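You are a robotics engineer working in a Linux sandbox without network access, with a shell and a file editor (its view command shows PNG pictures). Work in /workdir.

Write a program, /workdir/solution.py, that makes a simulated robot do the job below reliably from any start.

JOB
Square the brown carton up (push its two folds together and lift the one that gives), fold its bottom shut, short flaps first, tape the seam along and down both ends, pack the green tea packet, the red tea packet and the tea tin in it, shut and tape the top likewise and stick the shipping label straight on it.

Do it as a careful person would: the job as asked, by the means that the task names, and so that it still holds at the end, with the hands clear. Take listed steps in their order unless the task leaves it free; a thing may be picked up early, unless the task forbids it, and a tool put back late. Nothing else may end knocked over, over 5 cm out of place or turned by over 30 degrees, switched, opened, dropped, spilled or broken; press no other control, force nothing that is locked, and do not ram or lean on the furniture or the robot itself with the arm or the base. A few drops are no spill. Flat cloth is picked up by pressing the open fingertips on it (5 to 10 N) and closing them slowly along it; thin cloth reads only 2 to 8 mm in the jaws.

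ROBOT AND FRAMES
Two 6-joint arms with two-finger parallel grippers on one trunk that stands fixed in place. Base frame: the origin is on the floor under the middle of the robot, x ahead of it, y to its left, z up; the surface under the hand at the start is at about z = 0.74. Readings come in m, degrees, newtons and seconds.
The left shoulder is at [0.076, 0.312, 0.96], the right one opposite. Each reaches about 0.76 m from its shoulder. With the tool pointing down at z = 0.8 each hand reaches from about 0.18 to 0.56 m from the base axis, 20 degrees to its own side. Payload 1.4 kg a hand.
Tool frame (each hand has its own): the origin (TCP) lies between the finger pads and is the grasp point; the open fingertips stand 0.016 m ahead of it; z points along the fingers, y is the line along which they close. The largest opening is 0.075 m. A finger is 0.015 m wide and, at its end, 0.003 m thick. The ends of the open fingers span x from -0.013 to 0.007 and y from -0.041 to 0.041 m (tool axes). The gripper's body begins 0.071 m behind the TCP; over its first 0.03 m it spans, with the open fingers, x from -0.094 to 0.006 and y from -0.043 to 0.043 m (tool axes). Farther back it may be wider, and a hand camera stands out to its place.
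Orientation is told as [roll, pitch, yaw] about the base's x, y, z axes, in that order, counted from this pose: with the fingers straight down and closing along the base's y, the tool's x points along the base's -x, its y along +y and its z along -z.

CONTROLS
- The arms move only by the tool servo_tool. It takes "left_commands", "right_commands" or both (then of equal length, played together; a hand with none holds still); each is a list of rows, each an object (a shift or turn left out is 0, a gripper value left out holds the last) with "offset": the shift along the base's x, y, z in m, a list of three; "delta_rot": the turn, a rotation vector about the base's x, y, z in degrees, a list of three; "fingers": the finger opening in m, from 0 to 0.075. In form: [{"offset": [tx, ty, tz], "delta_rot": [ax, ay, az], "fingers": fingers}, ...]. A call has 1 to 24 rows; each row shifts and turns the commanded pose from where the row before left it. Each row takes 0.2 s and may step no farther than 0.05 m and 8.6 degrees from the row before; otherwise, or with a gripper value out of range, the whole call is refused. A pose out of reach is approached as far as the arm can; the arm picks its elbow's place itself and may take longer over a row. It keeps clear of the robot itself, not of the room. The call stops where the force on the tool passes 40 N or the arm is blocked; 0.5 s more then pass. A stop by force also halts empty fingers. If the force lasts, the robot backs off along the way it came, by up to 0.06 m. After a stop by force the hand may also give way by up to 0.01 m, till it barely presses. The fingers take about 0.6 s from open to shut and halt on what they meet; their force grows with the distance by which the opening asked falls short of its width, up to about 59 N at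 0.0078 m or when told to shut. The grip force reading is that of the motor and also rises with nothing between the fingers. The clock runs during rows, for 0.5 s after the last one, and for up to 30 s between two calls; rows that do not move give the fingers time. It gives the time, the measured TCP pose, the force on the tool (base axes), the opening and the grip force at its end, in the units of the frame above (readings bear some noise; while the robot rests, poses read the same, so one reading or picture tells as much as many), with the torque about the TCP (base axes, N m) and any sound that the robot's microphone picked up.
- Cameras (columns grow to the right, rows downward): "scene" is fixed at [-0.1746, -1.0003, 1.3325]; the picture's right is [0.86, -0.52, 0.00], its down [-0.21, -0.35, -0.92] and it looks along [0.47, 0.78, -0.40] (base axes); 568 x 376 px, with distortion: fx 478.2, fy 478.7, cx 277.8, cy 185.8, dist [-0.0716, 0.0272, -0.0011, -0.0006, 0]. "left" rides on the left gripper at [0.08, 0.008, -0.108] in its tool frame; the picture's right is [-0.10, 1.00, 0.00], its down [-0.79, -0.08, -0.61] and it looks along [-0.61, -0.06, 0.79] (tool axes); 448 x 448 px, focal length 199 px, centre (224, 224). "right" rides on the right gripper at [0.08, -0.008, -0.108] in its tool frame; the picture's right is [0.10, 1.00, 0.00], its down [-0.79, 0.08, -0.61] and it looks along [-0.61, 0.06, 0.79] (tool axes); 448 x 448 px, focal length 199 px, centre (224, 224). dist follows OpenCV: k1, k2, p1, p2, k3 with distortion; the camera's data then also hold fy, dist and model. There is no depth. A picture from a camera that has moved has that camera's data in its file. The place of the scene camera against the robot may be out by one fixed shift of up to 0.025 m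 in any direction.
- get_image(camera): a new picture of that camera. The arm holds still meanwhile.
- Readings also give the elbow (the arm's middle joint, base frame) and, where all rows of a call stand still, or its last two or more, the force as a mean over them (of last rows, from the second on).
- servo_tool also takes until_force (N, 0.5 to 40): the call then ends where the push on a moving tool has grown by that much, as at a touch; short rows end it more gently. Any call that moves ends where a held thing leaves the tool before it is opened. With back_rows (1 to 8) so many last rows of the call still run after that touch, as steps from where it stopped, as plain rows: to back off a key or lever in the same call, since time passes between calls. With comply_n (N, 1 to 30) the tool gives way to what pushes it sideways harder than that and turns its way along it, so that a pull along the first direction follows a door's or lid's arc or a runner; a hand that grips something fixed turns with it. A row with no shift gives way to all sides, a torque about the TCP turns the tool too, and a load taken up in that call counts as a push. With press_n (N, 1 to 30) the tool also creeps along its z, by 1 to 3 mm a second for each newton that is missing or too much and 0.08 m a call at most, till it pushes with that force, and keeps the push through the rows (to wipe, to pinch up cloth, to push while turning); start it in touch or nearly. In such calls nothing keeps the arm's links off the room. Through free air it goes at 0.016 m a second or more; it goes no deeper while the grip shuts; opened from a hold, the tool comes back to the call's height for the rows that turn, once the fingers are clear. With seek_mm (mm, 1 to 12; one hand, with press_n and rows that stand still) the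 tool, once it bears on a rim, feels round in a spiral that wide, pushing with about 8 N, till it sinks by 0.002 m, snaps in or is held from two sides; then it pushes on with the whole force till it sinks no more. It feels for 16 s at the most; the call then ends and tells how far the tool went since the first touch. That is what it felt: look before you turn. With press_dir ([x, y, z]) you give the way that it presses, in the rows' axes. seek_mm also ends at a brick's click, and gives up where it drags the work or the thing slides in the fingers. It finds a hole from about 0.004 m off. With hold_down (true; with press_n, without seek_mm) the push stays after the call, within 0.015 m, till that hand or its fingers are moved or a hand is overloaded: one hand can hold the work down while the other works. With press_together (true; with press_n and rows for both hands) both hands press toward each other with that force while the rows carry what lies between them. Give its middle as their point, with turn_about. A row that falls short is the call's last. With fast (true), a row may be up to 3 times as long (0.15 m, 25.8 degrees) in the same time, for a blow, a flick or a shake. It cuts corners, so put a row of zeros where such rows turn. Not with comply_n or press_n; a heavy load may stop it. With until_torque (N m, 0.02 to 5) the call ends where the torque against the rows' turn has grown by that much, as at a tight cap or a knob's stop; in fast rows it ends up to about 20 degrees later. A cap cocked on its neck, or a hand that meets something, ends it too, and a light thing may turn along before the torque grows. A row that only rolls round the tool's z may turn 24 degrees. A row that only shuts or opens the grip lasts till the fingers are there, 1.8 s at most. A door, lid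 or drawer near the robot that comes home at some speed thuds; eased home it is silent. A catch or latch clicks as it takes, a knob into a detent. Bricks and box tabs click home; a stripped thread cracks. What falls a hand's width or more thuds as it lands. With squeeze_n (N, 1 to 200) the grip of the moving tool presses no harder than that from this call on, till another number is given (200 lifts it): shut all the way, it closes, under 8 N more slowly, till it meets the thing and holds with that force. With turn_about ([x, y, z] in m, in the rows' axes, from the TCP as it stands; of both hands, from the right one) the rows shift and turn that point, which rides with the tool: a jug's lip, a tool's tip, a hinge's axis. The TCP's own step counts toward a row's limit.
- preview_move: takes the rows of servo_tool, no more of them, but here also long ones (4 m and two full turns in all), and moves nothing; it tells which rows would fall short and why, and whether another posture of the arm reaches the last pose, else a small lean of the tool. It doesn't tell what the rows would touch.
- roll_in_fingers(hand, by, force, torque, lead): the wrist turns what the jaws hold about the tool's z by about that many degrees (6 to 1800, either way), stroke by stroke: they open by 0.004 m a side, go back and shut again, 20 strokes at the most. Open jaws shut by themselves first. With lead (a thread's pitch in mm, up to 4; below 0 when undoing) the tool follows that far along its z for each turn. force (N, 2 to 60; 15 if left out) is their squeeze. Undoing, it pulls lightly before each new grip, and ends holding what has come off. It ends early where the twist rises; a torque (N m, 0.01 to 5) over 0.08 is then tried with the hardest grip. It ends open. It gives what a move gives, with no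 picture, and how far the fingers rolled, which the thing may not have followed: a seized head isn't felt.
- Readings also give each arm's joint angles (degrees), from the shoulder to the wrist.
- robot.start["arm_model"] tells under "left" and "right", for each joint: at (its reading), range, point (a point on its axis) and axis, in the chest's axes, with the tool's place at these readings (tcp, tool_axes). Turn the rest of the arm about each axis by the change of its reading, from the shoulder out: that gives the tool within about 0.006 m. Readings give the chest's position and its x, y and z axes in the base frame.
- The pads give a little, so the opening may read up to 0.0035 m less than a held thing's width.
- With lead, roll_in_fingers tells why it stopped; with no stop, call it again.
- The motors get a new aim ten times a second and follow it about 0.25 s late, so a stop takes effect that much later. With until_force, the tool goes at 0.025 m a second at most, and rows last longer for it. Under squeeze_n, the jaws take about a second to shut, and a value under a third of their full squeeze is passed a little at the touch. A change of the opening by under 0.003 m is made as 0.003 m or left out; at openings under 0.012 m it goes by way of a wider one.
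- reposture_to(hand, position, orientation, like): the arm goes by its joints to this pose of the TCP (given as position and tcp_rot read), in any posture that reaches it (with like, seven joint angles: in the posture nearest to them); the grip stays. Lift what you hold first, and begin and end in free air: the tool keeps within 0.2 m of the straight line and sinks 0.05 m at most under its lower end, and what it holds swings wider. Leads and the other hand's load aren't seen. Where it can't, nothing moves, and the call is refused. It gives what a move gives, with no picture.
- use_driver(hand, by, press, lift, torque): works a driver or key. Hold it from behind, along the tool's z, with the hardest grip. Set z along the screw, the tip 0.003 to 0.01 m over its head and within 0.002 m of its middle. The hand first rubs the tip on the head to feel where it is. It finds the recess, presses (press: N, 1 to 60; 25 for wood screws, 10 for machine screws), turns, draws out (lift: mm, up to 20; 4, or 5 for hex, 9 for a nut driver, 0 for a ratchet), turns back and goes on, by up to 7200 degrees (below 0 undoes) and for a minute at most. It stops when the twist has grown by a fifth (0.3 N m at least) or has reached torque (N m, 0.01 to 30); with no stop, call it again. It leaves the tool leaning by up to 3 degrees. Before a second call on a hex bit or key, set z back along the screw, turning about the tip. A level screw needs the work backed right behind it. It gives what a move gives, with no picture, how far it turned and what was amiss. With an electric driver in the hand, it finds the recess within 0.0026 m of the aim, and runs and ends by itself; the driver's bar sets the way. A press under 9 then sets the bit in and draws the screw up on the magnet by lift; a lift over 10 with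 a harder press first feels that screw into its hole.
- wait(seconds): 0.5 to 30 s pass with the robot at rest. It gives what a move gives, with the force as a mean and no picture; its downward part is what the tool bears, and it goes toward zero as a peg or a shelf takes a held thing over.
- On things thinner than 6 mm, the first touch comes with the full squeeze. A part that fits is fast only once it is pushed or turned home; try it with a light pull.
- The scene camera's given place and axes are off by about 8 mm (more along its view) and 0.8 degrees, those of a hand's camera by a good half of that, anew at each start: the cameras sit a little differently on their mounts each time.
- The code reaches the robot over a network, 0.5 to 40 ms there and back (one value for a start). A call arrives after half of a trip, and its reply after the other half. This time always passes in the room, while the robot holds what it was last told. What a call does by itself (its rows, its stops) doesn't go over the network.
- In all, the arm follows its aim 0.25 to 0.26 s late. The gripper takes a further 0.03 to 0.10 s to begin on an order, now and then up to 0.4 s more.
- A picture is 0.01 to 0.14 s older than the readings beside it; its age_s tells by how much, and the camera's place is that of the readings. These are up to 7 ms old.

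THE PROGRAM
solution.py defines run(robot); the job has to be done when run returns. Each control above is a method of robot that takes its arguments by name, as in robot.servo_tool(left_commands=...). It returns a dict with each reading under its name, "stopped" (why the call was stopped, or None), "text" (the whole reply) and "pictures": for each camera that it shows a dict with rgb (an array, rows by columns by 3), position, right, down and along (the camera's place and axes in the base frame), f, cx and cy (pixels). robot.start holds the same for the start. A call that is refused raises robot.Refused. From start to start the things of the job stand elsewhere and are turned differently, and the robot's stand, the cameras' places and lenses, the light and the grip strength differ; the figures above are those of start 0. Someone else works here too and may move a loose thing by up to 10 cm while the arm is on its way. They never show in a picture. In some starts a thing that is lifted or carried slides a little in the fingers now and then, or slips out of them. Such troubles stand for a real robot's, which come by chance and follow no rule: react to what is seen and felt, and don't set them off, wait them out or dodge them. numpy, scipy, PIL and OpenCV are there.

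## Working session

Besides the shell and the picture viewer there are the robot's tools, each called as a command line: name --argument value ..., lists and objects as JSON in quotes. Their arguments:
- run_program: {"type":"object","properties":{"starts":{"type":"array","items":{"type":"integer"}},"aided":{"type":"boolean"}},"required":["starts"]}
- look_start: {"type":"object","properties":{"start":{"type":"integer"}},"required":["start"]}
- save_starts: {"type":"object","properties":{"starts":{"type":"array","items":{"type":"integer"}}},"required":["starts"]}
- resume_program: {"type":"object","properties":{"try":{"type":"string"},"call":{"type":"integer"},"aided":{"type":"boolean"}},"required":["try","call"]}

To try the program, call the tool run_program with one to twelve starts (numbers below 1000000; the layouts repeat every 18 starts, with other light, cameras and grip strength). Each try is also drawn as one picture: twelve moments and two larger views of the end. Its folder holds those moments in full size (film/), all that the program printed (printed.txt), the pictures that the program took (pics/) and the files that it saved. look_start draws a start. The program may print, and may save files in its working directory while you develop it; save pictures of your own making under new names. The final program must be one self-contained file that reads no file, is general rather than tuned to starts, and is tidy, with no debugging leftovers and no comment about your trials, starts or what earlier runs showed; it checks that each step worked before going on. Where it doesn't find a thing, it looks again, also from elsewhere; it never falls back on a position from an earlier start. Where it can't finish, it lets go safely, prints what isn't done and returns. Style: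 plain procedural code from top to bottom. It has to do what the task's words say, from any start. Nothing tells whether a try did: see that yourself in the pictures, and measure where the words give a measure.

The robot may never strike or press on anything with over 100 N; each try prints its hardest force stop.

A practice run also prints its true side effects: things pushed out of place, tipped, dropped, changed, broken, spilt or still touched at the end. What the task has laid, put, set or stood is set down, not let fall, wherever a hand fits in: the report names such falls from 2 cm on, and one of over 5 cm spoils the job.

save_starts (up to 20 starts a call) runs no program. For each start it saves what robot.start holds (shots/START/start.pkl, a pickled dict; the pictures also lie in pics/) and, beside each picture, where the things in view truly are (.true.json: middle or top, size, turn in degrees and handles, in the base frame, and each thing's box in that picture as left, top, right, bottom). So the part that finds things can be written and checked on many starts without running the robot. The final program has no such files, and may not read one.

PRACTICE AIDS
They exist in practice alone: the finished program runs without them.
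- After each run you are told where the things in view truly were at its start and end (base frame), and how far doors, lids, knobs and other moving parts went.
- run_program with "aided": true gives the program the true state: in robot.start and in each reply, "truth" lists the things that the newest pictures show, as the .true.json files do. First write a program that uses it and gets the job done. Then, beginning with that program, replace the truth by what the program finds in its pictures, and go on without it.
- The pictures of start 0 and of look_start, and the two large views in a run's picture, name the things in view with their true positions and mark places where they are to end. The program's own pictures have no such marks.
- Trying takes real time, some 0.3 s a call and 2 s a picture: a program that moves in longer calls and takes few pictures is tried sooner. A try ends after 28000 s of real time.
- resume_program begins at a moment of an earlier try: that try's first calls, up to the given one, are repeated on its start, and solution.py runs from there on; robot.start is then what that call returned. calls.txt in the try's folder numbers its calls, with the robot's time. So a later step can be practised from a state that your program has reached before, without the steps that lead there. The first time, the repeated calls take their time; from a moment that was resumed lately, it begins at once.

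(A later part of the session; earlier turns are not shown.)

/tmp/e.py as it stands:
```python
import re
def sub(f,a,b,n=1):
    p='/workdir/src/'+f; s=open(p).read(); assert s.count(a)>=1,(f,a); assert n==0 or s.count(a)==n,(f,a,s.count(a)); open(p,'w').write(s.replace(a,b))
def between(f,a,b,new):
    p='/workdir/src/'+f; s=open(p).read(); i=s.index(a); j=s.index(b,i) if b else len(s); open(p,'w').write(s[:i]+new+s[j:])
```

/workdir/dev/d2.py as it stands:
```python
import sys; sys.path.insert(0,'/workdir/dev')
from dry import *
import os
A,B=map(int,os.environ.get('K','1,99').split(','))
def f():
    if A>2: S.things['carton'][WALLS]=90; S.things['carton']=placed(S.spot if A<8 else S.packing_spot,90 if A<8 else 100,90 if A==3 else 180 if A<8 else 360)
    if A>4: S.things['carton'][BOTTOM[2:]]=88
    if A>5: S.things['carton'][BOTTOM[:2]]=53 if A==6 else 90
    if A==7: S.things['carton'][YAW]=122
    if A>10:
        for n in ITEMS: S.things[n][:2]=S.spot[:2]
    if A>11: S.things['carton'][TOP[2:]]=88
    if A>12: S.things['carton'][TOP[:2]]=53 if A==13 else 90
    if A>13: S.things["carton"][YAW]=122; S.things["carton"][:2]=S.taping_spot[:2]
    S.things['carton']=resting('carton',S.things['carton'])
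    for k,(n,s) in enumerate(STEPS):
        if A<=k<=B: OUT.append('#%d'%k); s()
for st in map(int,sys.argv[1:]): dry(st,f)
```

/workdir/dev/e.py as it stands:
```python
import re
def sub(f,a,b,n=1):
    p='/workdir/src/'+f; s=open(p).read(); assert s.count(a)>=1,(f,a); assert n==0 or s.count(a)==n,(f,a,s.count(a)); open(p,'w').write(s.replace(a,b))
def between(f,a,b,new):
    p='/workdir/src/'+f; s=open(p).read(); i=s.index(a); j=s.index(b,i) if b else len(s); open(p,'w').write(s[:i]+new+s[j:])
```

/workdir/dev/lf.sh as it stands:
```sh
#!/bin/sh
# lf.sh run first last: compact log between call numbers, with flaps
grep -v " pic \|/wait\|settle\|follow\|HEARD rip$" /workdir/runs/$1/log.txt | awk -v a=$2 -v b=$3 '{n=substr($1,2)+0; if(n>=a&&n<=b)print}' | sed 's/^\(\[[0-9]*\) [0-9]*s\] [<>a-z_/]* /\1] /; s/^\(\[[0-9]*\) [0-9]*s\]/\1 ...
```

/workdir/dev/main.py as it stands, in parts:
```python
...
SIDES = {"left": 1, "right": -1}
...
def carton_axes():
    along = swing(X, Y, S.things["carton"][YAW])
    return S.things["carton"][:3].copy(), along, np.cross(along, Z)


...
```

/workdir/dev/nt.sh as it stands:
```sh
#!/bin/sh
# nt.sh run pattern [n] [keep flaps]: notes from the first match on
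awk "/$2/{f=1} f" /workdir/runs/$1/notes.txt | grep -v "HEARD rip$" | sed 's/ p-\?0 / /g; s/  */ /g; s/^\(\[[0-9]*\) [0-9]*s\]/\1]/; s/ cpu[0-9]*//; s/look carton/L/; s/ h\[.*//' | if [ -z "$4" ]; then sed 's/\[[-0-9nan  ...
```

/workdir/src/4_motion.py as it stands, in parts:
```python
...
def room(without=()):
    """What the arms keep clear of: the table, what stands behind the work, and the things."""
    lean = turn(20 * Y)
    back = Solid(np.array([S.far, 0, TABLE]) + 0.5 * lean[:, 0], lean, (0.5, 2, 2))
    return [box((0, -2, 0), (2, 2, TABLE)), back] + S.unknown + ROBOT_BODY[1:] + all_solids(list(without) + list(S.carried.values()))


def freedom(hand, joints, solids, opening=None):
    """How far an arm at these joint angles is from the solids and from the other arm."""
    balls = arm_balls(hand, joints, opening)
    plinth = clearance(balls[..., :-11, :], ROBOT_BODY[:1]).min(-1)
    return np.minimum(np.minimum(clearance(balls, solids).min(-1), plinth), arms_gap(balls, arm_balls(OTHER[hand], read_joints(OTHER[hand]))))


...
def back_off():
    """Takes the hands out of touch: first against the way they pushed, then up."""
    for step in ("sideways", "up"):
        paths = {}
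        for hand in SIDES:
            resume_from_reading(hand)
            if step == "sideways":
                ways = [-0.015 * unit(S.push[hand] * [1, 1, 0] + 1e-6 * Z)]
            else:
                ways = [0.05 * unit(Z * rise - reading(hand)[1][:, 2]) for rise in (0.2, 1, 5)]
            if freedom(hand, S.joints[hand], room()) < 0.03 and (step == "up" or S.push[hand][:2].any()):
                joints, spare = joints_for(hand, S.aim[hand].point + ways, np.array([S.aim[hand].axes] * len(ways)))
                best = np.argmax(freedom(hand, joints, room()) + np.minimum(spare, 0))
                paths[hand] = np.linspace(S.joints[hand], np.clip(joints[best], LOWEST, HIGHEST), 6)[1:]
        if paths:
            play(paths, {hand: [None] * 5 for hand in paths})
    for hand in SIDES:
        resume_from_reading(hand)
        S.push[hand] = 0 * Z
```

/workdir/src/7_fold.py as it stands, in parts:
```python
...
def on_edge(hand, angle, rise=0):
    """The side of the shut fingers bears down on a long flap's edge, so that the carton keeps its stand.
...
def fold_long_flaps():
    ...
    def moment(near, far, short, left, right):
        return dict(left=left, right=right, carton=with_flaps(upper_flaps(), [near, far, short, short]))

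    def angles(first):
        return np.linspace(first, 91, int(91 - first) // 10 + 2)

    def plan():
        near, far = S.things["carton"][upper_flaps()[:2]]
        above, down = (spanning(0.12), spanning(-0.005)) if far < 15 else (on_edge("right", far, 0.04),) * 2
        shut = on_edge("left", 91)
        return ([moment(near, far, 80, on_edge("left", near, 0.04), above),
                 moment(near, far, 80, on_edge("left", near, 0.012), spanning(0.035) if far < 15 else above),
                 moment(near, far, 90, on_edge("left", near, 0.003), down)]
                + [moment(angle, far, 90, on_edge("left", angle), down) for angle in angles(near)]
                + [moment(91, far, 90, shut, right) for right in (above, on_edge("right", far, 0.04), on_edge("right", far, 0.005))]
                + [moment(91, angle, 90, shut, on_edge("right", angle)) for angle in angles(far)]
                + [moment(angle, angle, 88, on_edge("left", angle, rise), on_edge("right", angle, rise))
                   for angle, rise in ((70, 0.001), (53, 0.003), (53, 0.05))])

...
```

```bash
cd /workdir; sh dev/nt.sh 064_start48 . 60 | tail -22 | cut -c1-170; n=$(grep -m1 "step 5" runs/064_start48/notes.txt | sed 's/\[\([0-9]*\).*/\1/'); sh dev/lf.sh 064_start48 $((n+6)) $((n+22)) b 170; grep -n -A9 "^def on_edge" dev/main_062.py
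```

```text
[165] L 0.5 slr 0.48 (420 -199 865) r180 y96.1 w83.3  TRUE (429 -199 866) r180 y96.1 w82.7 
[171] L 0.5 slr 0.49 (421 -199 865) r180 y96.4 w83.6  TRUE (429 -199 866) r180 y96.2 w82.7 
[191] L 0.5 slr 0.47 (423 -200 865) r180 y92.3 w90.4  TRUE (430 -201 866) r180 y92.5 w90.2 
[192] === step 4 fold the short bottom flaps
[198] L 0.5 slr 0.52 (422 -199 865) r180 y92.7 w90.5  TRUE (430 -201 866) r180 y92.5 w90.2 
[219] L 0.7 slr 0.51 (424 -203 865) r180 y92.7 w89.4  TRUE (432 -204 866) r180 y92.4 w89.0 
[220] === step 5 fold the long bottom flaps
[226] L 0.6 slr 0.51 (424 -203 865) r180 y92.6 w89.2  TRUE (432 -204 866) r180 y92.4 w89.0 
[244] L inf slr 0.17 (426 -178 865) r180 y98.0 w87.8  TRUE (428 -180 882) r179 p9 y95.8 w87.4 
[247] L inf slrr 0.15 (430 -175 865) r180 y98.1 w87.3  TRUE (429 -179 882) r180 p10 y96.3 w87.4 
[251] L inf slrrl 0.14 (430 -170 865) r180 y98.9 w83.9  TRUE (347 -193 887) r153 y75.5 w87.7 
[251] PRINT Could not fold the long bottom flaps: the carton was not found.
[255] L inf slr 0.18 (358 -138 865) r180 y74.1 w88.8  TRUE (347 -194 887) r153 y75.4 w87.7 
[258] L inf slrr 0.17 (369 -115 865) r180 y74.7 w90.8  TRUE (347 -194 887) r153 y75.5 w87.7 
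[261] L inf slrrl 0.14 (377 -197 865) r180 y87.7 w88.1  TRUE (374 -197 880) r168 y80.7 w87.7 
[261] PRINT Could not fold the long bottom flaps: the carton was not found.
[265] L inf slr 0.23 (382 -187 865) r180 y80.3 w96.8  TRUE (374 -197 880) r168 y80.7 w87.7 
[268] L inf slrr 0.25 (382 -193 865) r180 y80.7 w90.5  TRUE (374 -197 880) r168 y80.7 w87.7 
[271] L inf slrrl 0.18 (403 -207 865) r180 y80.8 w83.7  TRUE (424 -205 866) r180 y80.6 w87.7 
[271] PRINT Could not fold the long bottom flaps: the carton was not found.
[271] FAILED
[272] end (424 -205 866) r180 y80.6 w87.7 
[226] L 0.6 slr 0.51 (424 -203 865) r180 y92.6 w89.2 [0 0 81 79] TRUE (432 -204 866) r180 y92.4 w89.0 [0 0 82 79]
[227] l [0 0 -2]/1 [0 0 1] r [-3 -1 -1]/1 [4 0 1] g75 (432 -204 866) r180 y92.4 w89.0 [0 0 82 79]
[231] l [0 -1 5]/1 [-1 1 3] r [-6 -1 -1]/1 [0 0 4] g75 (432 -204 866) r180 y92.4 w89.1 [0 0 98 100]
[232] l [0 0 3]/2 [-2 1 10] r [-2 0 -1]/1 [-2 -1 3] g75 (434 -204 866) r180 y92.7 w88.8 [-1 -1 99 101]
[233] l [1 0 3]/1 [-3 2 8] r [-1 0 -2]/0 [-2 -1 3] g75 (435 -204 866) r180 y92.7 w88.8 [8 -1 99 101]
[234] l [-1 0 4]/0 [-4 2 10] r [1 0 -2]/0 [-3 -1 1] g75 (437 -204 866) r180 y92.7 w88.8 [14 -1 99 101]
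[235] l [1 0 5]/0 [-3 2 10] r [2 0 -3]/0 [4 1 3] g75 (438 -204 866) r180 y92.7 w88.8 [23 -1 100 102]
[236] l [1 -1 6]/0 [-1 2 10] r [2 0 -3]/0 [4 1 4] g75 (438 -204 866) r180 y92.7 w88.8 [33 -1 100 102]
[237] l [0 -3 10]/1 [-1 0 10] r [1 0 -3]/0 [-2 0 2] g75 (437 -204 866) r180 y92.7 w88.8 [38 -1 100 102]
[238] l [-1 -7 15]/3 [2 -4 8] r [0 0 -2]/0 [1 1 2] g75 (435 -204 866) r180 y94.0 w87.4 [40 -2 100 102]
[239] l [1 -7 27]/3 [2 -3 11] r [0 0 -2]/0 [2 1 3] g75 (434 -204 867) r180 y93.9 w87.4 [40 -2 100 102]
[240] l [-24 35 12]/5 [3 -3 5] r [-5 2 47]/1 [0 1 -1] g75 (429 -180 882) r179 p9 y96.0 w87.4 [30 -2 88 81]
1504:def on_edge(hand, angle, rise=0, overlap=0.016):
1505-    """The side of the shut fingers bears down on a long flap's edge, so that the carton keeps its stand."""
1506-    (centre, along, across), side = carton_axes(), SIDES[hand]
1507-    edge = centre + LONG_HINGE * Z + side * (0.078 * along - (WIDTH + CARD) / 2 * across) + FLAP * swing(Z, side * across, angle)
1508-    force = np.interp(angle, [0, 15, 35], [1, 2, 0]) * side * across - np.interp(angle, [25, 66], [9, 5.5]) * Z
1509-    axes = pointing(76 + 4 * side, heading(across) - 40 * side, 0)
1510-    return Aim(edge + rise * Z + axes @ [-0.008, 0, overlap], axes, force * (rise == 0), 0)
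1511-
1512-
1513-def fold_long_flaps():
```

```bash
cd /workdir && ls runs/064_start48/film; ls runs/064_start48/pics | grep png | tail -22 | tr '\n' ' '; n=$(grep -m1 "step 5" runs/062_start28/notes.txt | sed 's/\[\([0-9]*\).*/\1/'); sh dev/lf.sh 062_start28 $((n+10)) $((n+21)) b 150; diff <(sed -n '/^def fold(/,/^def check_flaps/p;/^def spanning/,/^def on_edge/p;/^def fold_long_flaps/,/^# ---/p' dev/main_062.py) <(sed -n '/^def fold(/,/^def check_flaps/p;/^def spanning/,/^def on_edge/p;/^def fold_long_flaps/,/^# ---/p' dev/main.py)
```

```text
00_0s.png
01_24s.png
02_66s.png
03_108s.png
04_129s.png
05_154s.png
06_204s.png
07_272s.png
08_307s.png
09_353s.png
10_450s.png
11_475s.png
243_scene.png 244_left.png 245_right.png 250_scene.png 251_left.png 252_right.png 268_scene.png 269_left.png 270_right.png 273_right.png 277_left.png 279_scene.png 280_left.png 281_right.png 284_right.png 287_left.png 289_scene.png 290_left.png 291_right.png 294_right.png 297_left.png 298_scene.png [222] l [1 0 2]/0 [1 0 4] r [-1 -1 -1]/1 [-3 -2 8] g75 (430 -168 866) r180 y94.2 w87.4 [-2 -2 99 99]
[223] l [1 1 1]/1 [0 0 9] r [1 0 -2]/0 [0 -1 8] g75 (432 -168 866) r180 y94.1 w87.4 [-2 -2 100 100]
[224] l [2 1 1]/1 [-2 2 8] r [1 0 -2]/0 [0 -1 6] g75 (432 -168 866) r180 y94.2 w87.4 [7 -2 100 101]
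[225] l [1 1 2]/1 [-5 4 10] r [2 1 -3]/1 [1 -1 5] g75 (433 -168 866) r180 y94.2 w87.4 [14 -2 101 102]
[226] l [0 0 3]/1 [-3 4 11] r [2 1 -3]/1 [2 1 4] g75 (434 -169 866) r180 y94.2 w87.9 [22 -2 102 102]
[227] l [0 -2 5]/0 [-2 3 8] r [2 1 -3]/1 [4 -1 6] g75 (434 -169 866) r180 y94.2 w88.0 [31 -2 102 102]
[228] l [0 -1 5]/1 [-1 1 8] r [0 0 -3]/0 [-3 -1 4] g75 (432 -169 866) r180 y94.1 w88.0 [41 -2 101 101]
[229] l [0 -1 8]/1 [-1 2 6] r [-1 0 -3]/0 [0 0 5] g75 (432 -169 866) r180 y94.1 w88.0 [49 -2 101 101]
[230] l [0 -2 7]/0 [-1 0 6] r [-2 0 -2]/0 [-4 -2 3] g75 (431 -169 866) r180 y94.1 w88.0 [59 -3 101 101]
[231] l [1 0 8]/0 [2 -2 7] r [-2 0 -2]/0 [2 -1 7] g75 (430 -169 867) r180 y94.4 w87.7 [68 -3 101 101]
[232] l [1 0 6]/0 [2 -2 6] r [-2 0 -2]/0 [-5 -2 4] g75 (429 -169 867) r180 y94.7 w87.4 [78 -4 101 101]
9c9
<     for k, moment in enumerate(moments[:deepest + 1] + [moments[deepest]] * 2):
---
>     for moment in moments[:deepest + 1] + [moments[deepest]] * 2:
12,14c12
<             S.bias = {hand: 0.3 * bias for hand, bias in S.bias.items()}
<             move(*moments[min(k, deepest)::-1], beside, step=0.012)
<             withdraw(SIDES, 0.05)
---
>             back_off()
31c29
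< def on_edge(hand, angle, rise=0, overlap=0.016):
---
> def on_edge(hand, angle, rise=0):
43c41
<         shut = on_edge("left", 91, 0, -0.012)
---
>         shut = on_edge("left", 91)
48c46
<                 + [moment(91, far, 90, shut, right) for right in (down, above, on_edge("right", far, 0.04), on_edge("right", far, 0.005))]
---
>                 + [moment(91, far, 90, shut, right) for right in (above, on_edge("right", far, 0.04), on_edge("right", far, 0.005))]
50c48
<                 + [moment(angle, angle, 88, on_edge("left", angle, rise, -0.012), on_edge("right", angle, rise))
---
>                 + [moment(angle, angle, 88, on_edge("left", angle, rise), on_edge("right", angle, rise))
```

```bash
cd /workdir && grep -H "PRINT.*long" runs/062_*/notes.txt | cut -c1-140; for s in 062_start31 062_start34; do n=$(grep -m1 "step 5" runs/$s/notes.txt | sed 's/\[\([0-9]*\).*/\1/'); sh dev/lf.sh $s $((n+19)) $((n+27)) b 130; done; grep -c . runs/064_*/notes.txt | head -0; for d in runs/064_*; do echo $d $(grep -E "PRINT|swung|SHORT|STOP|HEARD" $d/notes.txt | grep -v "long bottom" | sed 's/swung ([^)]*)//; s/\[[-0-9 na|]*\]$//; s/ [0-9]*s\]/]/' | cut -c1-70 | head -6); done
```

```text
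runs/062_start18/notes.txt:[320 505s] PRINT Could not fold the long bottom flaps: a flap stands up again.
runs/062_start18/notes.txt:[381 569s] PRINT Could not fold the long bottom flaps: a flap stands up again.
runs/062_start18/notes.txt:[429 619s] PRINT Could not fold the long bottom flaps: a flap stands up again.
runs/062_start31/notes.txt:[238 404s] PRINT Could not fold the long bottom flaps: a flap stands up again.
runs/062_start31/notes.txt:[298 472s] PRINT Could not fold the long bottom flaps: a flap stands up again.
runs/062_start31/notes.txt:[345 522s] PRINT Could not fold the long bottom flaps: a flap stands up again.
[211] l [1 -1 6]/0 [0 0 6] r [-2 0 -4]/0 [1 0 1] g75 (377 -195 866) r180 y93.1 w87.7 [60 -1 101 101]
[212] l [0 0 7]/0 [2 -3 6] r [-1 -1 -4]/0 [2 2 2] g75 (377 -195 866) r180 y93.6 w87.4 [68 -1 101 101]
[213] l [0 -1 6]/0 [2 -2 6] r [-1 0 -4]/0 [-1 0 2] g75 (377 -194 866) r180 y93.4 w87.4 [78 -2 101 101]
[214] l [0 2 2]/1 [1 -1 6] r [-1 1 -4]/1 [0 1 2] g75 (376 -192 866) r180 y94.4 w87.4 [91 -2 101 101]
[215] l [2 3 0]/1 [6 -4 1] r [2 2 -2]/1 [-1 1 4] g75 (365 -184 866) r180 y94.2 w87.4 [90 -8 98 101]
[216] l [2 3 0]/1 [2 0 4] r [7 1 0]/2 [-3 -1 -2] g75 (365 -184 866) r180 y94.2 w87.4 [90 -1 92 94]
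[217] l [1 2 0]/1 [0 4 4] r [-1 -3 -4]/1 [-1 1 1] (365 -184 866) r180 y94.1 w87.4 [90 -1 90 90]
[218] l [1 1 0]/0 [0 3 7] r [-1 1 1]/0 [0 0 2] (364 -185 866) r180 y94.3 w87.4 [90 -1 90 90]
[219] l [0 0 0]/0 [0 4 6] r [1 -1 -2]/0 [0 0 11] (364 -186 866) r180 y94.3 w87.6 [90 -3 90 90]
runs/064_start36 [169] r153 p1 y92.0 w87.9
runs/064_start38 [187] r90 p-0 y91.9 w80.8 [207] r116 p19 y104.1 w63.6 [227] r90 p-0 y92.5 w80.8 [247] r182 p1 y94.1 w86.8
runs/064_start39 [154] r165 p-4 y82.2 w100.2
runs/064_start40 [189] r150 p-2 y93.0 w90.2
runs/064_start43 [150] r160 p-1 y93.8 w86.8 [247] SHORT right hand : row 1 (row 1: the arm would meet the robot' [248] SHORT right hand : row 1 (row 1: the arm would meet the robot' [262] SHORT right hand : row 1 (row 1: joint 4 at its end (1 is at t [268] SHORT right hand : row 1 (row 1: the arm would meet the robot' [269] SHORT right hand : row 1 (row 1: the arm would meet the robot'
runs/064_start45 [154] r165 p-1 y93.4 w87.8
runs/064_start46 [152] r177 p1 y93.6 w87.7
runs/064_start48 [154] r173 p-1 y92.7 w87.4
runs/064_start49 [151] r152 p-1 y93.8 w87.1
runs/064_start50 [155] r166 p0 y92.2 w87.3
runs/064_start52 [43] PRINT Could not find the things: the carton was not found. [86] PRINT Could not find the things: the carton was not found. [129] PRINT Could not find the things: the carton was not found.
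runs/064_start53 [153] r164 p-1 y94.4 w86.9
```

```bash
cd /workdir && cat > /tmp/ed.py <<'E'
import sys; sys.path.insert(0,'/workdir/dev')
from e import *
between('7_fold.py','def on_edge','    edge = centre','''def on_edge(hand, angle, rise=0, back=0):
    """The side of the shut fingers bears down on a long flap's edge, so that the carton keeps its stand.

    Drawn back, their tips are on the flap's face, out of the other flap's way."""
    (centre, along, across), side = carton_axes(), SIDES[hand]
''')
sub('7_fold.py','''                + [moment(91, angle, 90, shut, on_edge("right", angle)) for angle in angles(far)]
                + [moment(angle, angle, 88, on_edge("left", angle, rise), on_edge("right", angle, rise))''','''                + [moment(91, angle, 90, on_edge("left", 91, 0, np.interp(angle, [35, 72], [0, 0.036])), on_edge("right", angle))
                   for angle in angles(far)]
                + [moment(angle, angle, 88, on_edge("left", angle, rise, 0.036), on_edge("right", angle, rise))''')
sub('4_motion.py','''    for step in ("sideways", "up"):''','''    for step in ("sideways", "up", "up"):''')
sub('4_motion.py','''for rise in (0.2, 1, 5)]''','''for rise in (20, 1, 0.2)]''')
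sub('4_motion.py','''                best = np.argmax(freedom(hand, joints, room()) + np.minimum(spare, 0))''','''                best = np.argmax(np.minimum(freedom(hand, joints, room()), 0) + np.minimum(spare, 0) - 0.01 * np.arange(len(ways)))''')
E
python /tmp/ed.py; sh dev/build.sh; K=5,5 python dev/d2.py 0 4 7 | sh dev/f.sh; R=1 python dev/sv.py 064_start52 2>&1 | tail -2 | cut -c1-200; sh dev/lf.sh 064_start38 180 192 n 140
```

```text
0 spot [420. -96.]
4 spot [ 480. -297.] #5 fold:c7{9r:carton4(b7)}
7 spot [ 370. -141.]
      ~~~~~~~~~~~~~~~~~~~~~~~~~~~~~~~~~~~~~~~~~~~~~~~~~~~~~~~~~~~~^^^
IndexError: list index out of range
[180] L 0.5 slr 0.48 (434 -183 818) r90 y93.7 w93.2  TRUE (432 -177 818) r90 y94.5 w93.1 
[181] l [0 3 -4]/1 [0 -1 4] r [-3 1 -2]/1 [0 -1 3] (432 -177 818) r90 y94.5 w93.1 
[185] l [-2 -5 4]/2 [-3 9 3] r [0 0 1]/1 [2 -8 -3] (437 -177 819) r90 y95.1 w90.4 
[186] l [-1 -12 13]/4 [-4 1 -1] r [-2 9 7]/3 [-4 0 -1] (441 -100 818) r90 y91.9 w80.8 
[187] ## swung (441 -100 818) r90 y91.9 w80.8 
[188] l [-3 -10 2]/1 [0 0 1] r [-3 10 3]/1 [0 0 2] (441 -100 818) r90 y91.9 w80.8 
[189] l [-2 -1 -8]/3 [4 -2 -1] r [2 -4 -6]/3 [-3 1 -1] (441 -100 818) r90 y91.9 w80.8 
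[190] l [-2 0 -5]/3 [3 -1 2] r [0 -5 -6]/3 [4 0 2] (441 -100 818) r90 y91.9 w80.8 
```

```bash
cd /workdir && for d in runs/064_start{36,38,39,43,45,46,48,53}; do echo $d; grep -B2 "swung" $d/log.txt | grep -v "^--" | grep -v swung | grep -v "wait" | sed 's/ [0-9]*s\] [^ ]* /] /; s/ \[[-0-9 na]*|.*//; s/ g0//g; s/  */ /g' | cut -c1-130; grep -B3 "swung" $d/log.txt | grep -v "^--" | awk 'NR%4==1' | sed 's/ [0-9]*s\] [^ ]* /] /; s/ \[[-0-9 na]*|.*//; s/ g0//g; s/  */ /g' | cut -c1-130; done 2>&1 | head -48; sed -n 1,3p runs/064_start52/notes.txt
```

```text
runs/064_start36
[168] l e=[ 1 -3 0]/1 F=[-5 6 -1] r e=[3 0 3]/1 F=[-4 -4 0] (441 -96 895) r152 p1 y92.2 w87.9
[167] l e=[ 0 -6 8]/2 F=[-2 10 4] r e=[ 2 -2 2]/1 F=[ 2 -7 0] (439 -185 819) r90 p-0 y92.6 w90.8
runs/064_start38
[186] l e=[ -1 -12 13]/4 F=[-4 1 -1] r e=[-2 9 7]/3 F=[-4 0 -1] (441 -100 818) r90 p-0 y91.9 w80.8
[206] l e=[ -3 -11 10]/4 F=[-4 2 -1] r e=[-4 9 6]/3 F=[-4 -1 -2] (444 -90 896) r117 p19 y104.2 w63.6
[226] l e=[ 0 -15 9]/4 F=[-4 3 -1] r e=[ 2 12 6]/4 F=[-4 0 -1] (444 -70 818) r90 p-0 y92.5 w80.8
[246] l e=[-2 -2 5]/1 F=[-4 5 -1] r e=[2 1 3]/1 F=[-4 -3 -1] (408 -95 891) r182 p1 y94.4 w86.8
[185] l e=[-2 -5 4]/2 F=[-3 9 3] r e=[0 0 1]/1 F=[ 2 -8 -3] (437 -177 819) r90 p0 y95.1 w90.4
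[205] l e=[ 1 -5 3]/2 F=[-4 10 4] r e=[ 1 -1 0]/1 F=[ 2 -7 0] (445 -101 818) r90 p0 y93.0 w81.1
[225] l e=[ 1 -5 6]/2 F=[-4 9 4] r e=[ 1 -1 -1]/0 F=[ 0 -7 2] (456 -77 817) r90 p-0 y95.7 w78.4
[245] l e=[ 3 -6 7]/2 F=[-4 9 5] r e=[ 0 -2 1]/0 F=[ 4 -8 -1] (448 -72 817) r90 p-0 y93.4 w80.2
runs/064_start39
[153] l e=[-1 -4 4]/1 F=[-4 7 -2] r e=[0 1 3]/1 F=[-4 -2 0] (424 -192 893) r160 p-5 y84.3 w97.1
[152] l e=[-1 -4 4]/2 F=[-3 11 3] r e=[ 2 -2 1]/1 F=[ 0 -9 -2] (433 -281 819) r90 p0 y90.3 w91.3
runs/064_start43
[149] l e=[ 0 -4 4]/1 F=[-4 6 -2] r e=[6 0 0]/1 F=[-2 -4 0] (384 -139 894) r153 p-1 y94.0 w86.9
[148] l e=[ 3 -7 9]/2 F=[-1 10 3] r e=[ 3 -2 1]/2 F=[ 1 -7 0] (391 -225 819) r90 p0 y89.2 w90.8
runs/064_start45
[153] l e=[-4 -4 0]/1 F=[-4 6 -2] r e=[3 3 2]/1 F=[-4 -1 -1] (425 -230 888) r164 p-1 y93.4 w87.8
[152] l e=[-2 -7 6]/2 F=[-2 10 4] r e=[3 0 1]/2 F=[ 1 -9 -2] (428 -322 819) r90 p0 y90.0 w90.1
runs/064_start46
[151] l e=[-1 -2 0]/1 F=[-5 5 -1] r e=[ 3 -1 0]/1 F=[-3 -2 -1] (425 -165 890) r176 p1 y94.0 w87.7
[150] l e=[ 0 -5 5]/2 F=[-2 10 3] r e=[-1 -1 0]/1 F=[ 1 -8 -2] (436 -250 819) r90 p0 y90.0 w90.4
runs/064_start48
[153] l e=[-2 -2 3]/1 F=[-5 8 -3] r e=[2 2 1]/1 F=[-4 -2 -2] (431 -198 888) r172 p-1 y92.8 w87.4
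[152] l e=[-1 -7 7]/2 F=[-3 10 4] r e=[ 2 -2 1]/1 F=[ 0 -8 -1] (440 -288 819) r90 p-0 y89.1 w90.6
runs/064_start53
[152] l e=[-5 -3 5]/1 F=[-4 4 -1] r e=[3 1 3]/1 F=[-3 -4 -1] (429 -116 894) r163 p-1 y94.6 w86.9
[151] l e=[-2 -4 7]/1 F=[-3 8 4] r e=[ 1 -1 1]/1 F=[ 1 -8 -3] (434 -207 819) r90 p-0 y86.5 w90.7
[0 0s] === step 0 find the things
[43 77s] PRINT Could not find the things: the carton was not found.
[86 180s] PRINT Could not find the things: the carton was not found.
```

```bash
cd /workdir && ls && ls runs 2>/dev/null | tail -5; cat solution.py; wc -l src/*.py; cat dev/spy.py
```

```text
dev
pics
runs
shots
solution.py
src
start0
064_start48
064_start49
064_start50
064_start52
064_start53
import sys; sys.path.insert(0,'/workdir/dev')
import spy
def run(robot): spy.go(robot)
   221 src/1_base.py
   111 src/2_things.py
   317 src/3_vision.py
   349 src/4_motion.py
   214 src/5_survey.py
   193 src/6_square.py
   213 src/7_fold.py
   254 src/8a_tape.py
   179 src/8b_pack.py
    40 src/9_run.py
  2091 total
"""dev wrapper: logs calls and truth"""
import sys,pickle,time,json,glob,os,traceback,numpy as np; sys.path.insert(0,'/workdir/dev')
import main as M
from main import *
np.set_printoptions(precision=4,suppress=True,linewidth=220)
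def body_points(th):
    t=np.radians(th); d=0.15*np.array([-np.cos(t),np.sin(t),0]); A=np.array([.105,0,0]); B=-A; U=np.array([0,0,1.])
    mids=dict(front=0*A,right=B+d/2,back=d,left=A+d/2); out={}
    nrm=dict(front=-Y,back=Y,right=np.array([-np.sin(t),-np.cos(t),0]),left=np.array([np.sin(t),np.cos(t),0]))
    for k,m in mids.items():
        out[(k+' wall' if k!='front' else 'brown carton','centre')]=m+0.0017*nrm[k]
        hz=0.0505 if k in('front','back') else 0.047
        out[(k+' top flap','pivot')]=m+0.0017*nrm[k]+hz*U; out[(k+' bottom flap','pivot')]=m+0.0017*nrm[k]-hz*U
    out[('right wall','pivot')]=B; out[('back wall','pivot')]=B+d; out[('left wall','pivot')]=A+d
    return out
def true_carton(T):
    try:
        th=T['left wall']['now'] if 'left wall' in T else T['right wall']['now'] if 'right wall' in T else 180-T['back wall']['now']
        B=body_points(th); ks=[k for k in B if k[0] in T]
        P=np.array([B[k] for k in ks]); Q=np.array([T[k[0]][k[1]] for k in ks])
        R=Rotation.align_vectors(Q-Q.mean(0),P-P.mean(0))[0].as_matrix(); o=Q.mean(0)-R@P.mean(0)
        c=o+R@(B[('back wall','centre')]-[0,0.0017,0])/2
        fl=[T.get(f'{w} {e} flap',{}).get('now',np.nan) for e in ('bottom','top') for w in ('front','back','left','right')]
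        return np.r_[c,Rotation.from_matrix(R).as_euler('xyz',degrees=True),th,fl]
    except Exception as e: return None
def fmt(s):
    if s is None: return '?'
    o='(%.0f %.0f %.0f) r%.0f p%.0f y%.1f'%(*(np.array(s[:3])*1000),s[3]%360 if s[3]%360<350 else s[3]%360-360,s[4],s[5])
    if len(s)>6: o+=' w%.1f ['%s[6]+' '.join('%.0f'%x for x in s[7:11])+'|'+' '.join('%.0f'%x for x in s[11:])+']'
    return o
NAMES={'tape gun':'red tape gun','label':'shipping label','feeder':'shipping label'}
class Spy:
    def __init__(s,robot):
        s.r=robot; s.start=robot.start; s.Refused=robot.Refused; s.truth={}; s.packets=[]; s.all={}; s.n=0; s.t=robot.start.get('t',0)
        s.f=open('notes.txt','w',buffering=1); s.g=open('log.txt','w',buffering=1); s.take(robot.start)
    def take(s,r):
        if r.get('truth'):
            s.truth={t['name'].replace('brown carton ',''):t for t in r['truth']}; s.all.update(s.truth); s.packets=[t for t in r['truth'] if t['name']=='tea packet']
        if 't' in r: s.t=r['t']
        return r
    def note(s,*a): print(f'[{s.n} {s.t:.0f}s]',*a,file=s.f); print(f'[{s.n} {s.t:.0f}s] ##',*a,file=s.g)
    def true(s,name):
        if name=='carton': return fmt(true_carton(s.truth))
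        t=s.truth.get(NAMES.get(name,name))
        if 'packet' in name and s.packets: t=min(s.packets,key=lambda t:np.linalg.norm(np.array(t['centre'])-S.things[name][:3]))
        if not t: return '?'
        return '(%.0f %.0f %.0f) y%s t%s'%(*(np.array(t['centre'])*1000),t.get('yaw'),t.get('tilt'))+(' h%s'%(np.array(t['handles'][0])*1000).round() if t.get('handles') else '')
    def __getattr__(s,k):
        def call(**kw):
            r=s.take(getattr(s.r,k)(**kw)); s.n+=1
            if r.get('stopped') and 'until_force' not in kw: s.note('  STOP',r['stopped'][:110])
            if 'out of reach' in r.get('text',''): s.note('  SHORT',[l for l in r['text'].split('\n') if 'out of reach' in l][0].replace('out of reach, approached as far as the arm can','')[:130])
            if r.get('heard'): s.note('  HEARD',str(r['heard'])[:80])
            try:
                if k!='get_image':
                    old=S.reply; S.reply=r; fr=[f.name for f in traceback.extract_stack() if f.filename.endswith('main.py')]
                    o=[]
                    for h in SIDES:
                        if h+'_commands' in kw:
                            p,R=where(h); o.append('%s e=%s/%.0f F=%s g%.0f'%(h[0],((p-S.aim[h].point)*1000).round().astype(int),np.linalg.norm(turn_between(R,S.aim[h].axes)),np.round(r[h+'_contact_force']).astype(int),r[h+'_finger_gap']*1000))
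                    S.reply=old
                    print(f'[{s.n} {s.t:.0f}s]','/'.join(x for x in fr if x not in ('do','play','send','run'))[-34:],*o,s.true('carton'),*[s.true(n) for n in S.carried.values()],file=s.g)
                else: print(f'[{s.n}] pic',kw['camera'],file=s.g)
            except Exception as e: print('log?',repr(e),file=s.g)
            return r
        return call
    def save(s,k):
        D={a:b for a,b in vars(S).items() if a not in('robot','reply','views')}
        pickle.dump(dict(S=D,k=k,n=s.n,all=s.all,p=np.r_[S.reply['left_position'],S.reply['right_position']]),open(f'state_{s.t:.1f}_{s.n}_{k}.pkl','wb'))
def wrap_fn(name,after):
    f=getattr(M,name)
    def g(*a,**k):
        t=time.process_time(); r=f(*a,**k); after(r,time.process_time()-t,*a,**k); return r
    setattr(M,name,g)
def slim(v): return SimpleNamespace(**{k:x for k,x in vars(v).items() if k not in('shade','maps','free','lens')},lens={k:x for k,x in v.lens.items() if k!='rgb'})
def instrument(spy):
    f=M.measure
    def keep(views,*a,**k):
        pickle.dump(dict(S={a:b for a,b in vars(S).items() if a not in('robot','reply','views')},views=[slim(v) for v in views],a=a,k=k,truth=spy.truth),open(f'look_{spy.n}.pkl','wb'))
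        return f(views,*a,**k)
    M.measure=keep
    wrap_fn('measure',lambda r,dt,views,name,*a,**k: spy.note('  look',name,'%.1f'%(r*1000),''.join(v.camera[0] for v in views),'%.2f'%S.found if hasattr(S,'found') else '',fmt(S.things[name]),'TRUE',spy.true(name),'cpu%.0f'%dt))
    wrap_fn('adapt',lambda r,dt,*a,**k: spy.note('  adapt %.1f'%r[0],'cpu%.0f'%dt) if r[0]>6 and 'turn_hands' in [f.name for f in traceback.extract_stack()] else None)
    wrap_fn('taped_share',lambda r,dt,*a: spy.note('  taped %.2f'%r))
    wrap_fn('measure_grip',lambda r,dt,views,hand: spy.note('  grip',S.carried[hand],(S.tool[hand][0]*1000).round(),fmt(S.things[S.carried[hand]]),'TRUE',spy.true(S.carried[hand])))
    wrap_fn('fit',lambda r,dt,views,doubts,*a,**k: setattr(S,'found',min(r[0][n] for n in doubts if doubts[n][0]>0.005)) if any(d[0]>0.005 for d in doubts.values()) else None)
def instrument2(spy):
    f=M.trim
    def trim2(hands,*a,**k):
        fr=[x.name for x in traceback.extract_stack()]
        if 'creep' in fr and 'pack' in fr and 'take' not in fr and lag('right')>0.008:
            spy.note('  LAG',(joints_for('right',*S.aim['right'][:2])[0]-read_joints('right')).round(1),'q',read_joints('right').round(),'T',S.reply['right_wrist_torque'],'F',S.reply['right_contact_force'])
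            spy.get_image(camera='scene'); spy.get_image(camera='right')
        return f(hands,*a,**k)
    M.trim=trim2
    wrap_fn('wait',lambda r,dt,s: spy.note('  swung',spy.true('carton')) if 'carry' in [x.name for x in traceback.extract_stack()][-4:] else None)
    wrap_fn('let_go',lambda r,dt,hand,op,state: spy.note('  let go at',fmt(state[:6])))
def go(robot,first=None,last=99):
    spy=Spy(robot); k0=0
    if spy.t>0:
        p=np.r_[robot.start['left_position'],robot.start['right_position']]; best=(9,None,None)
        for f in sorted(glob.glob('/workdir/runs/*/state_*.pkl')):
            if abs(float(os.path.basename(f).split('_')[1])-spy.t)<3:
                D=pickle.load(open(f,'rb')); e=np.abs(D['p']-p).max()
                if e<=best[0]: best=(e,f,D)
        assert best[0]<0.004,best[:2]
        D=best[2]; vars(S).update(D['S']); S.robot,S.reply=spy,robot.start; vars(S).setdefault('taken_from',{}); vars(S).setdefault('taped',False); k0=D['k']; spy.n=D['n']; spy.all={**D['all'],**spy.all}; spy.note('resumed',best[1])
    else: begin(spy)
    instrument(spy); instrument2(spy)
    M.print=lambda *a:(spy.note('PRINT',*a),print(*a))
    for k,(name,step) in enumerate(STEPS):
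        if k<(k0 if first is None else first) or k>last: continue
        spy.note('=== step',k,name)
        try: ok=do(name,step)
        except Exception: spy.note(traceback.format_exc()); raise
        if not ok: spy.note('FAILED'); break
        S.reply=spy.wait(seconds=0.5); spy.save(k+1)
    spy.get_image(camera='scene'); spy.note('end',spy.true('carton'))
```

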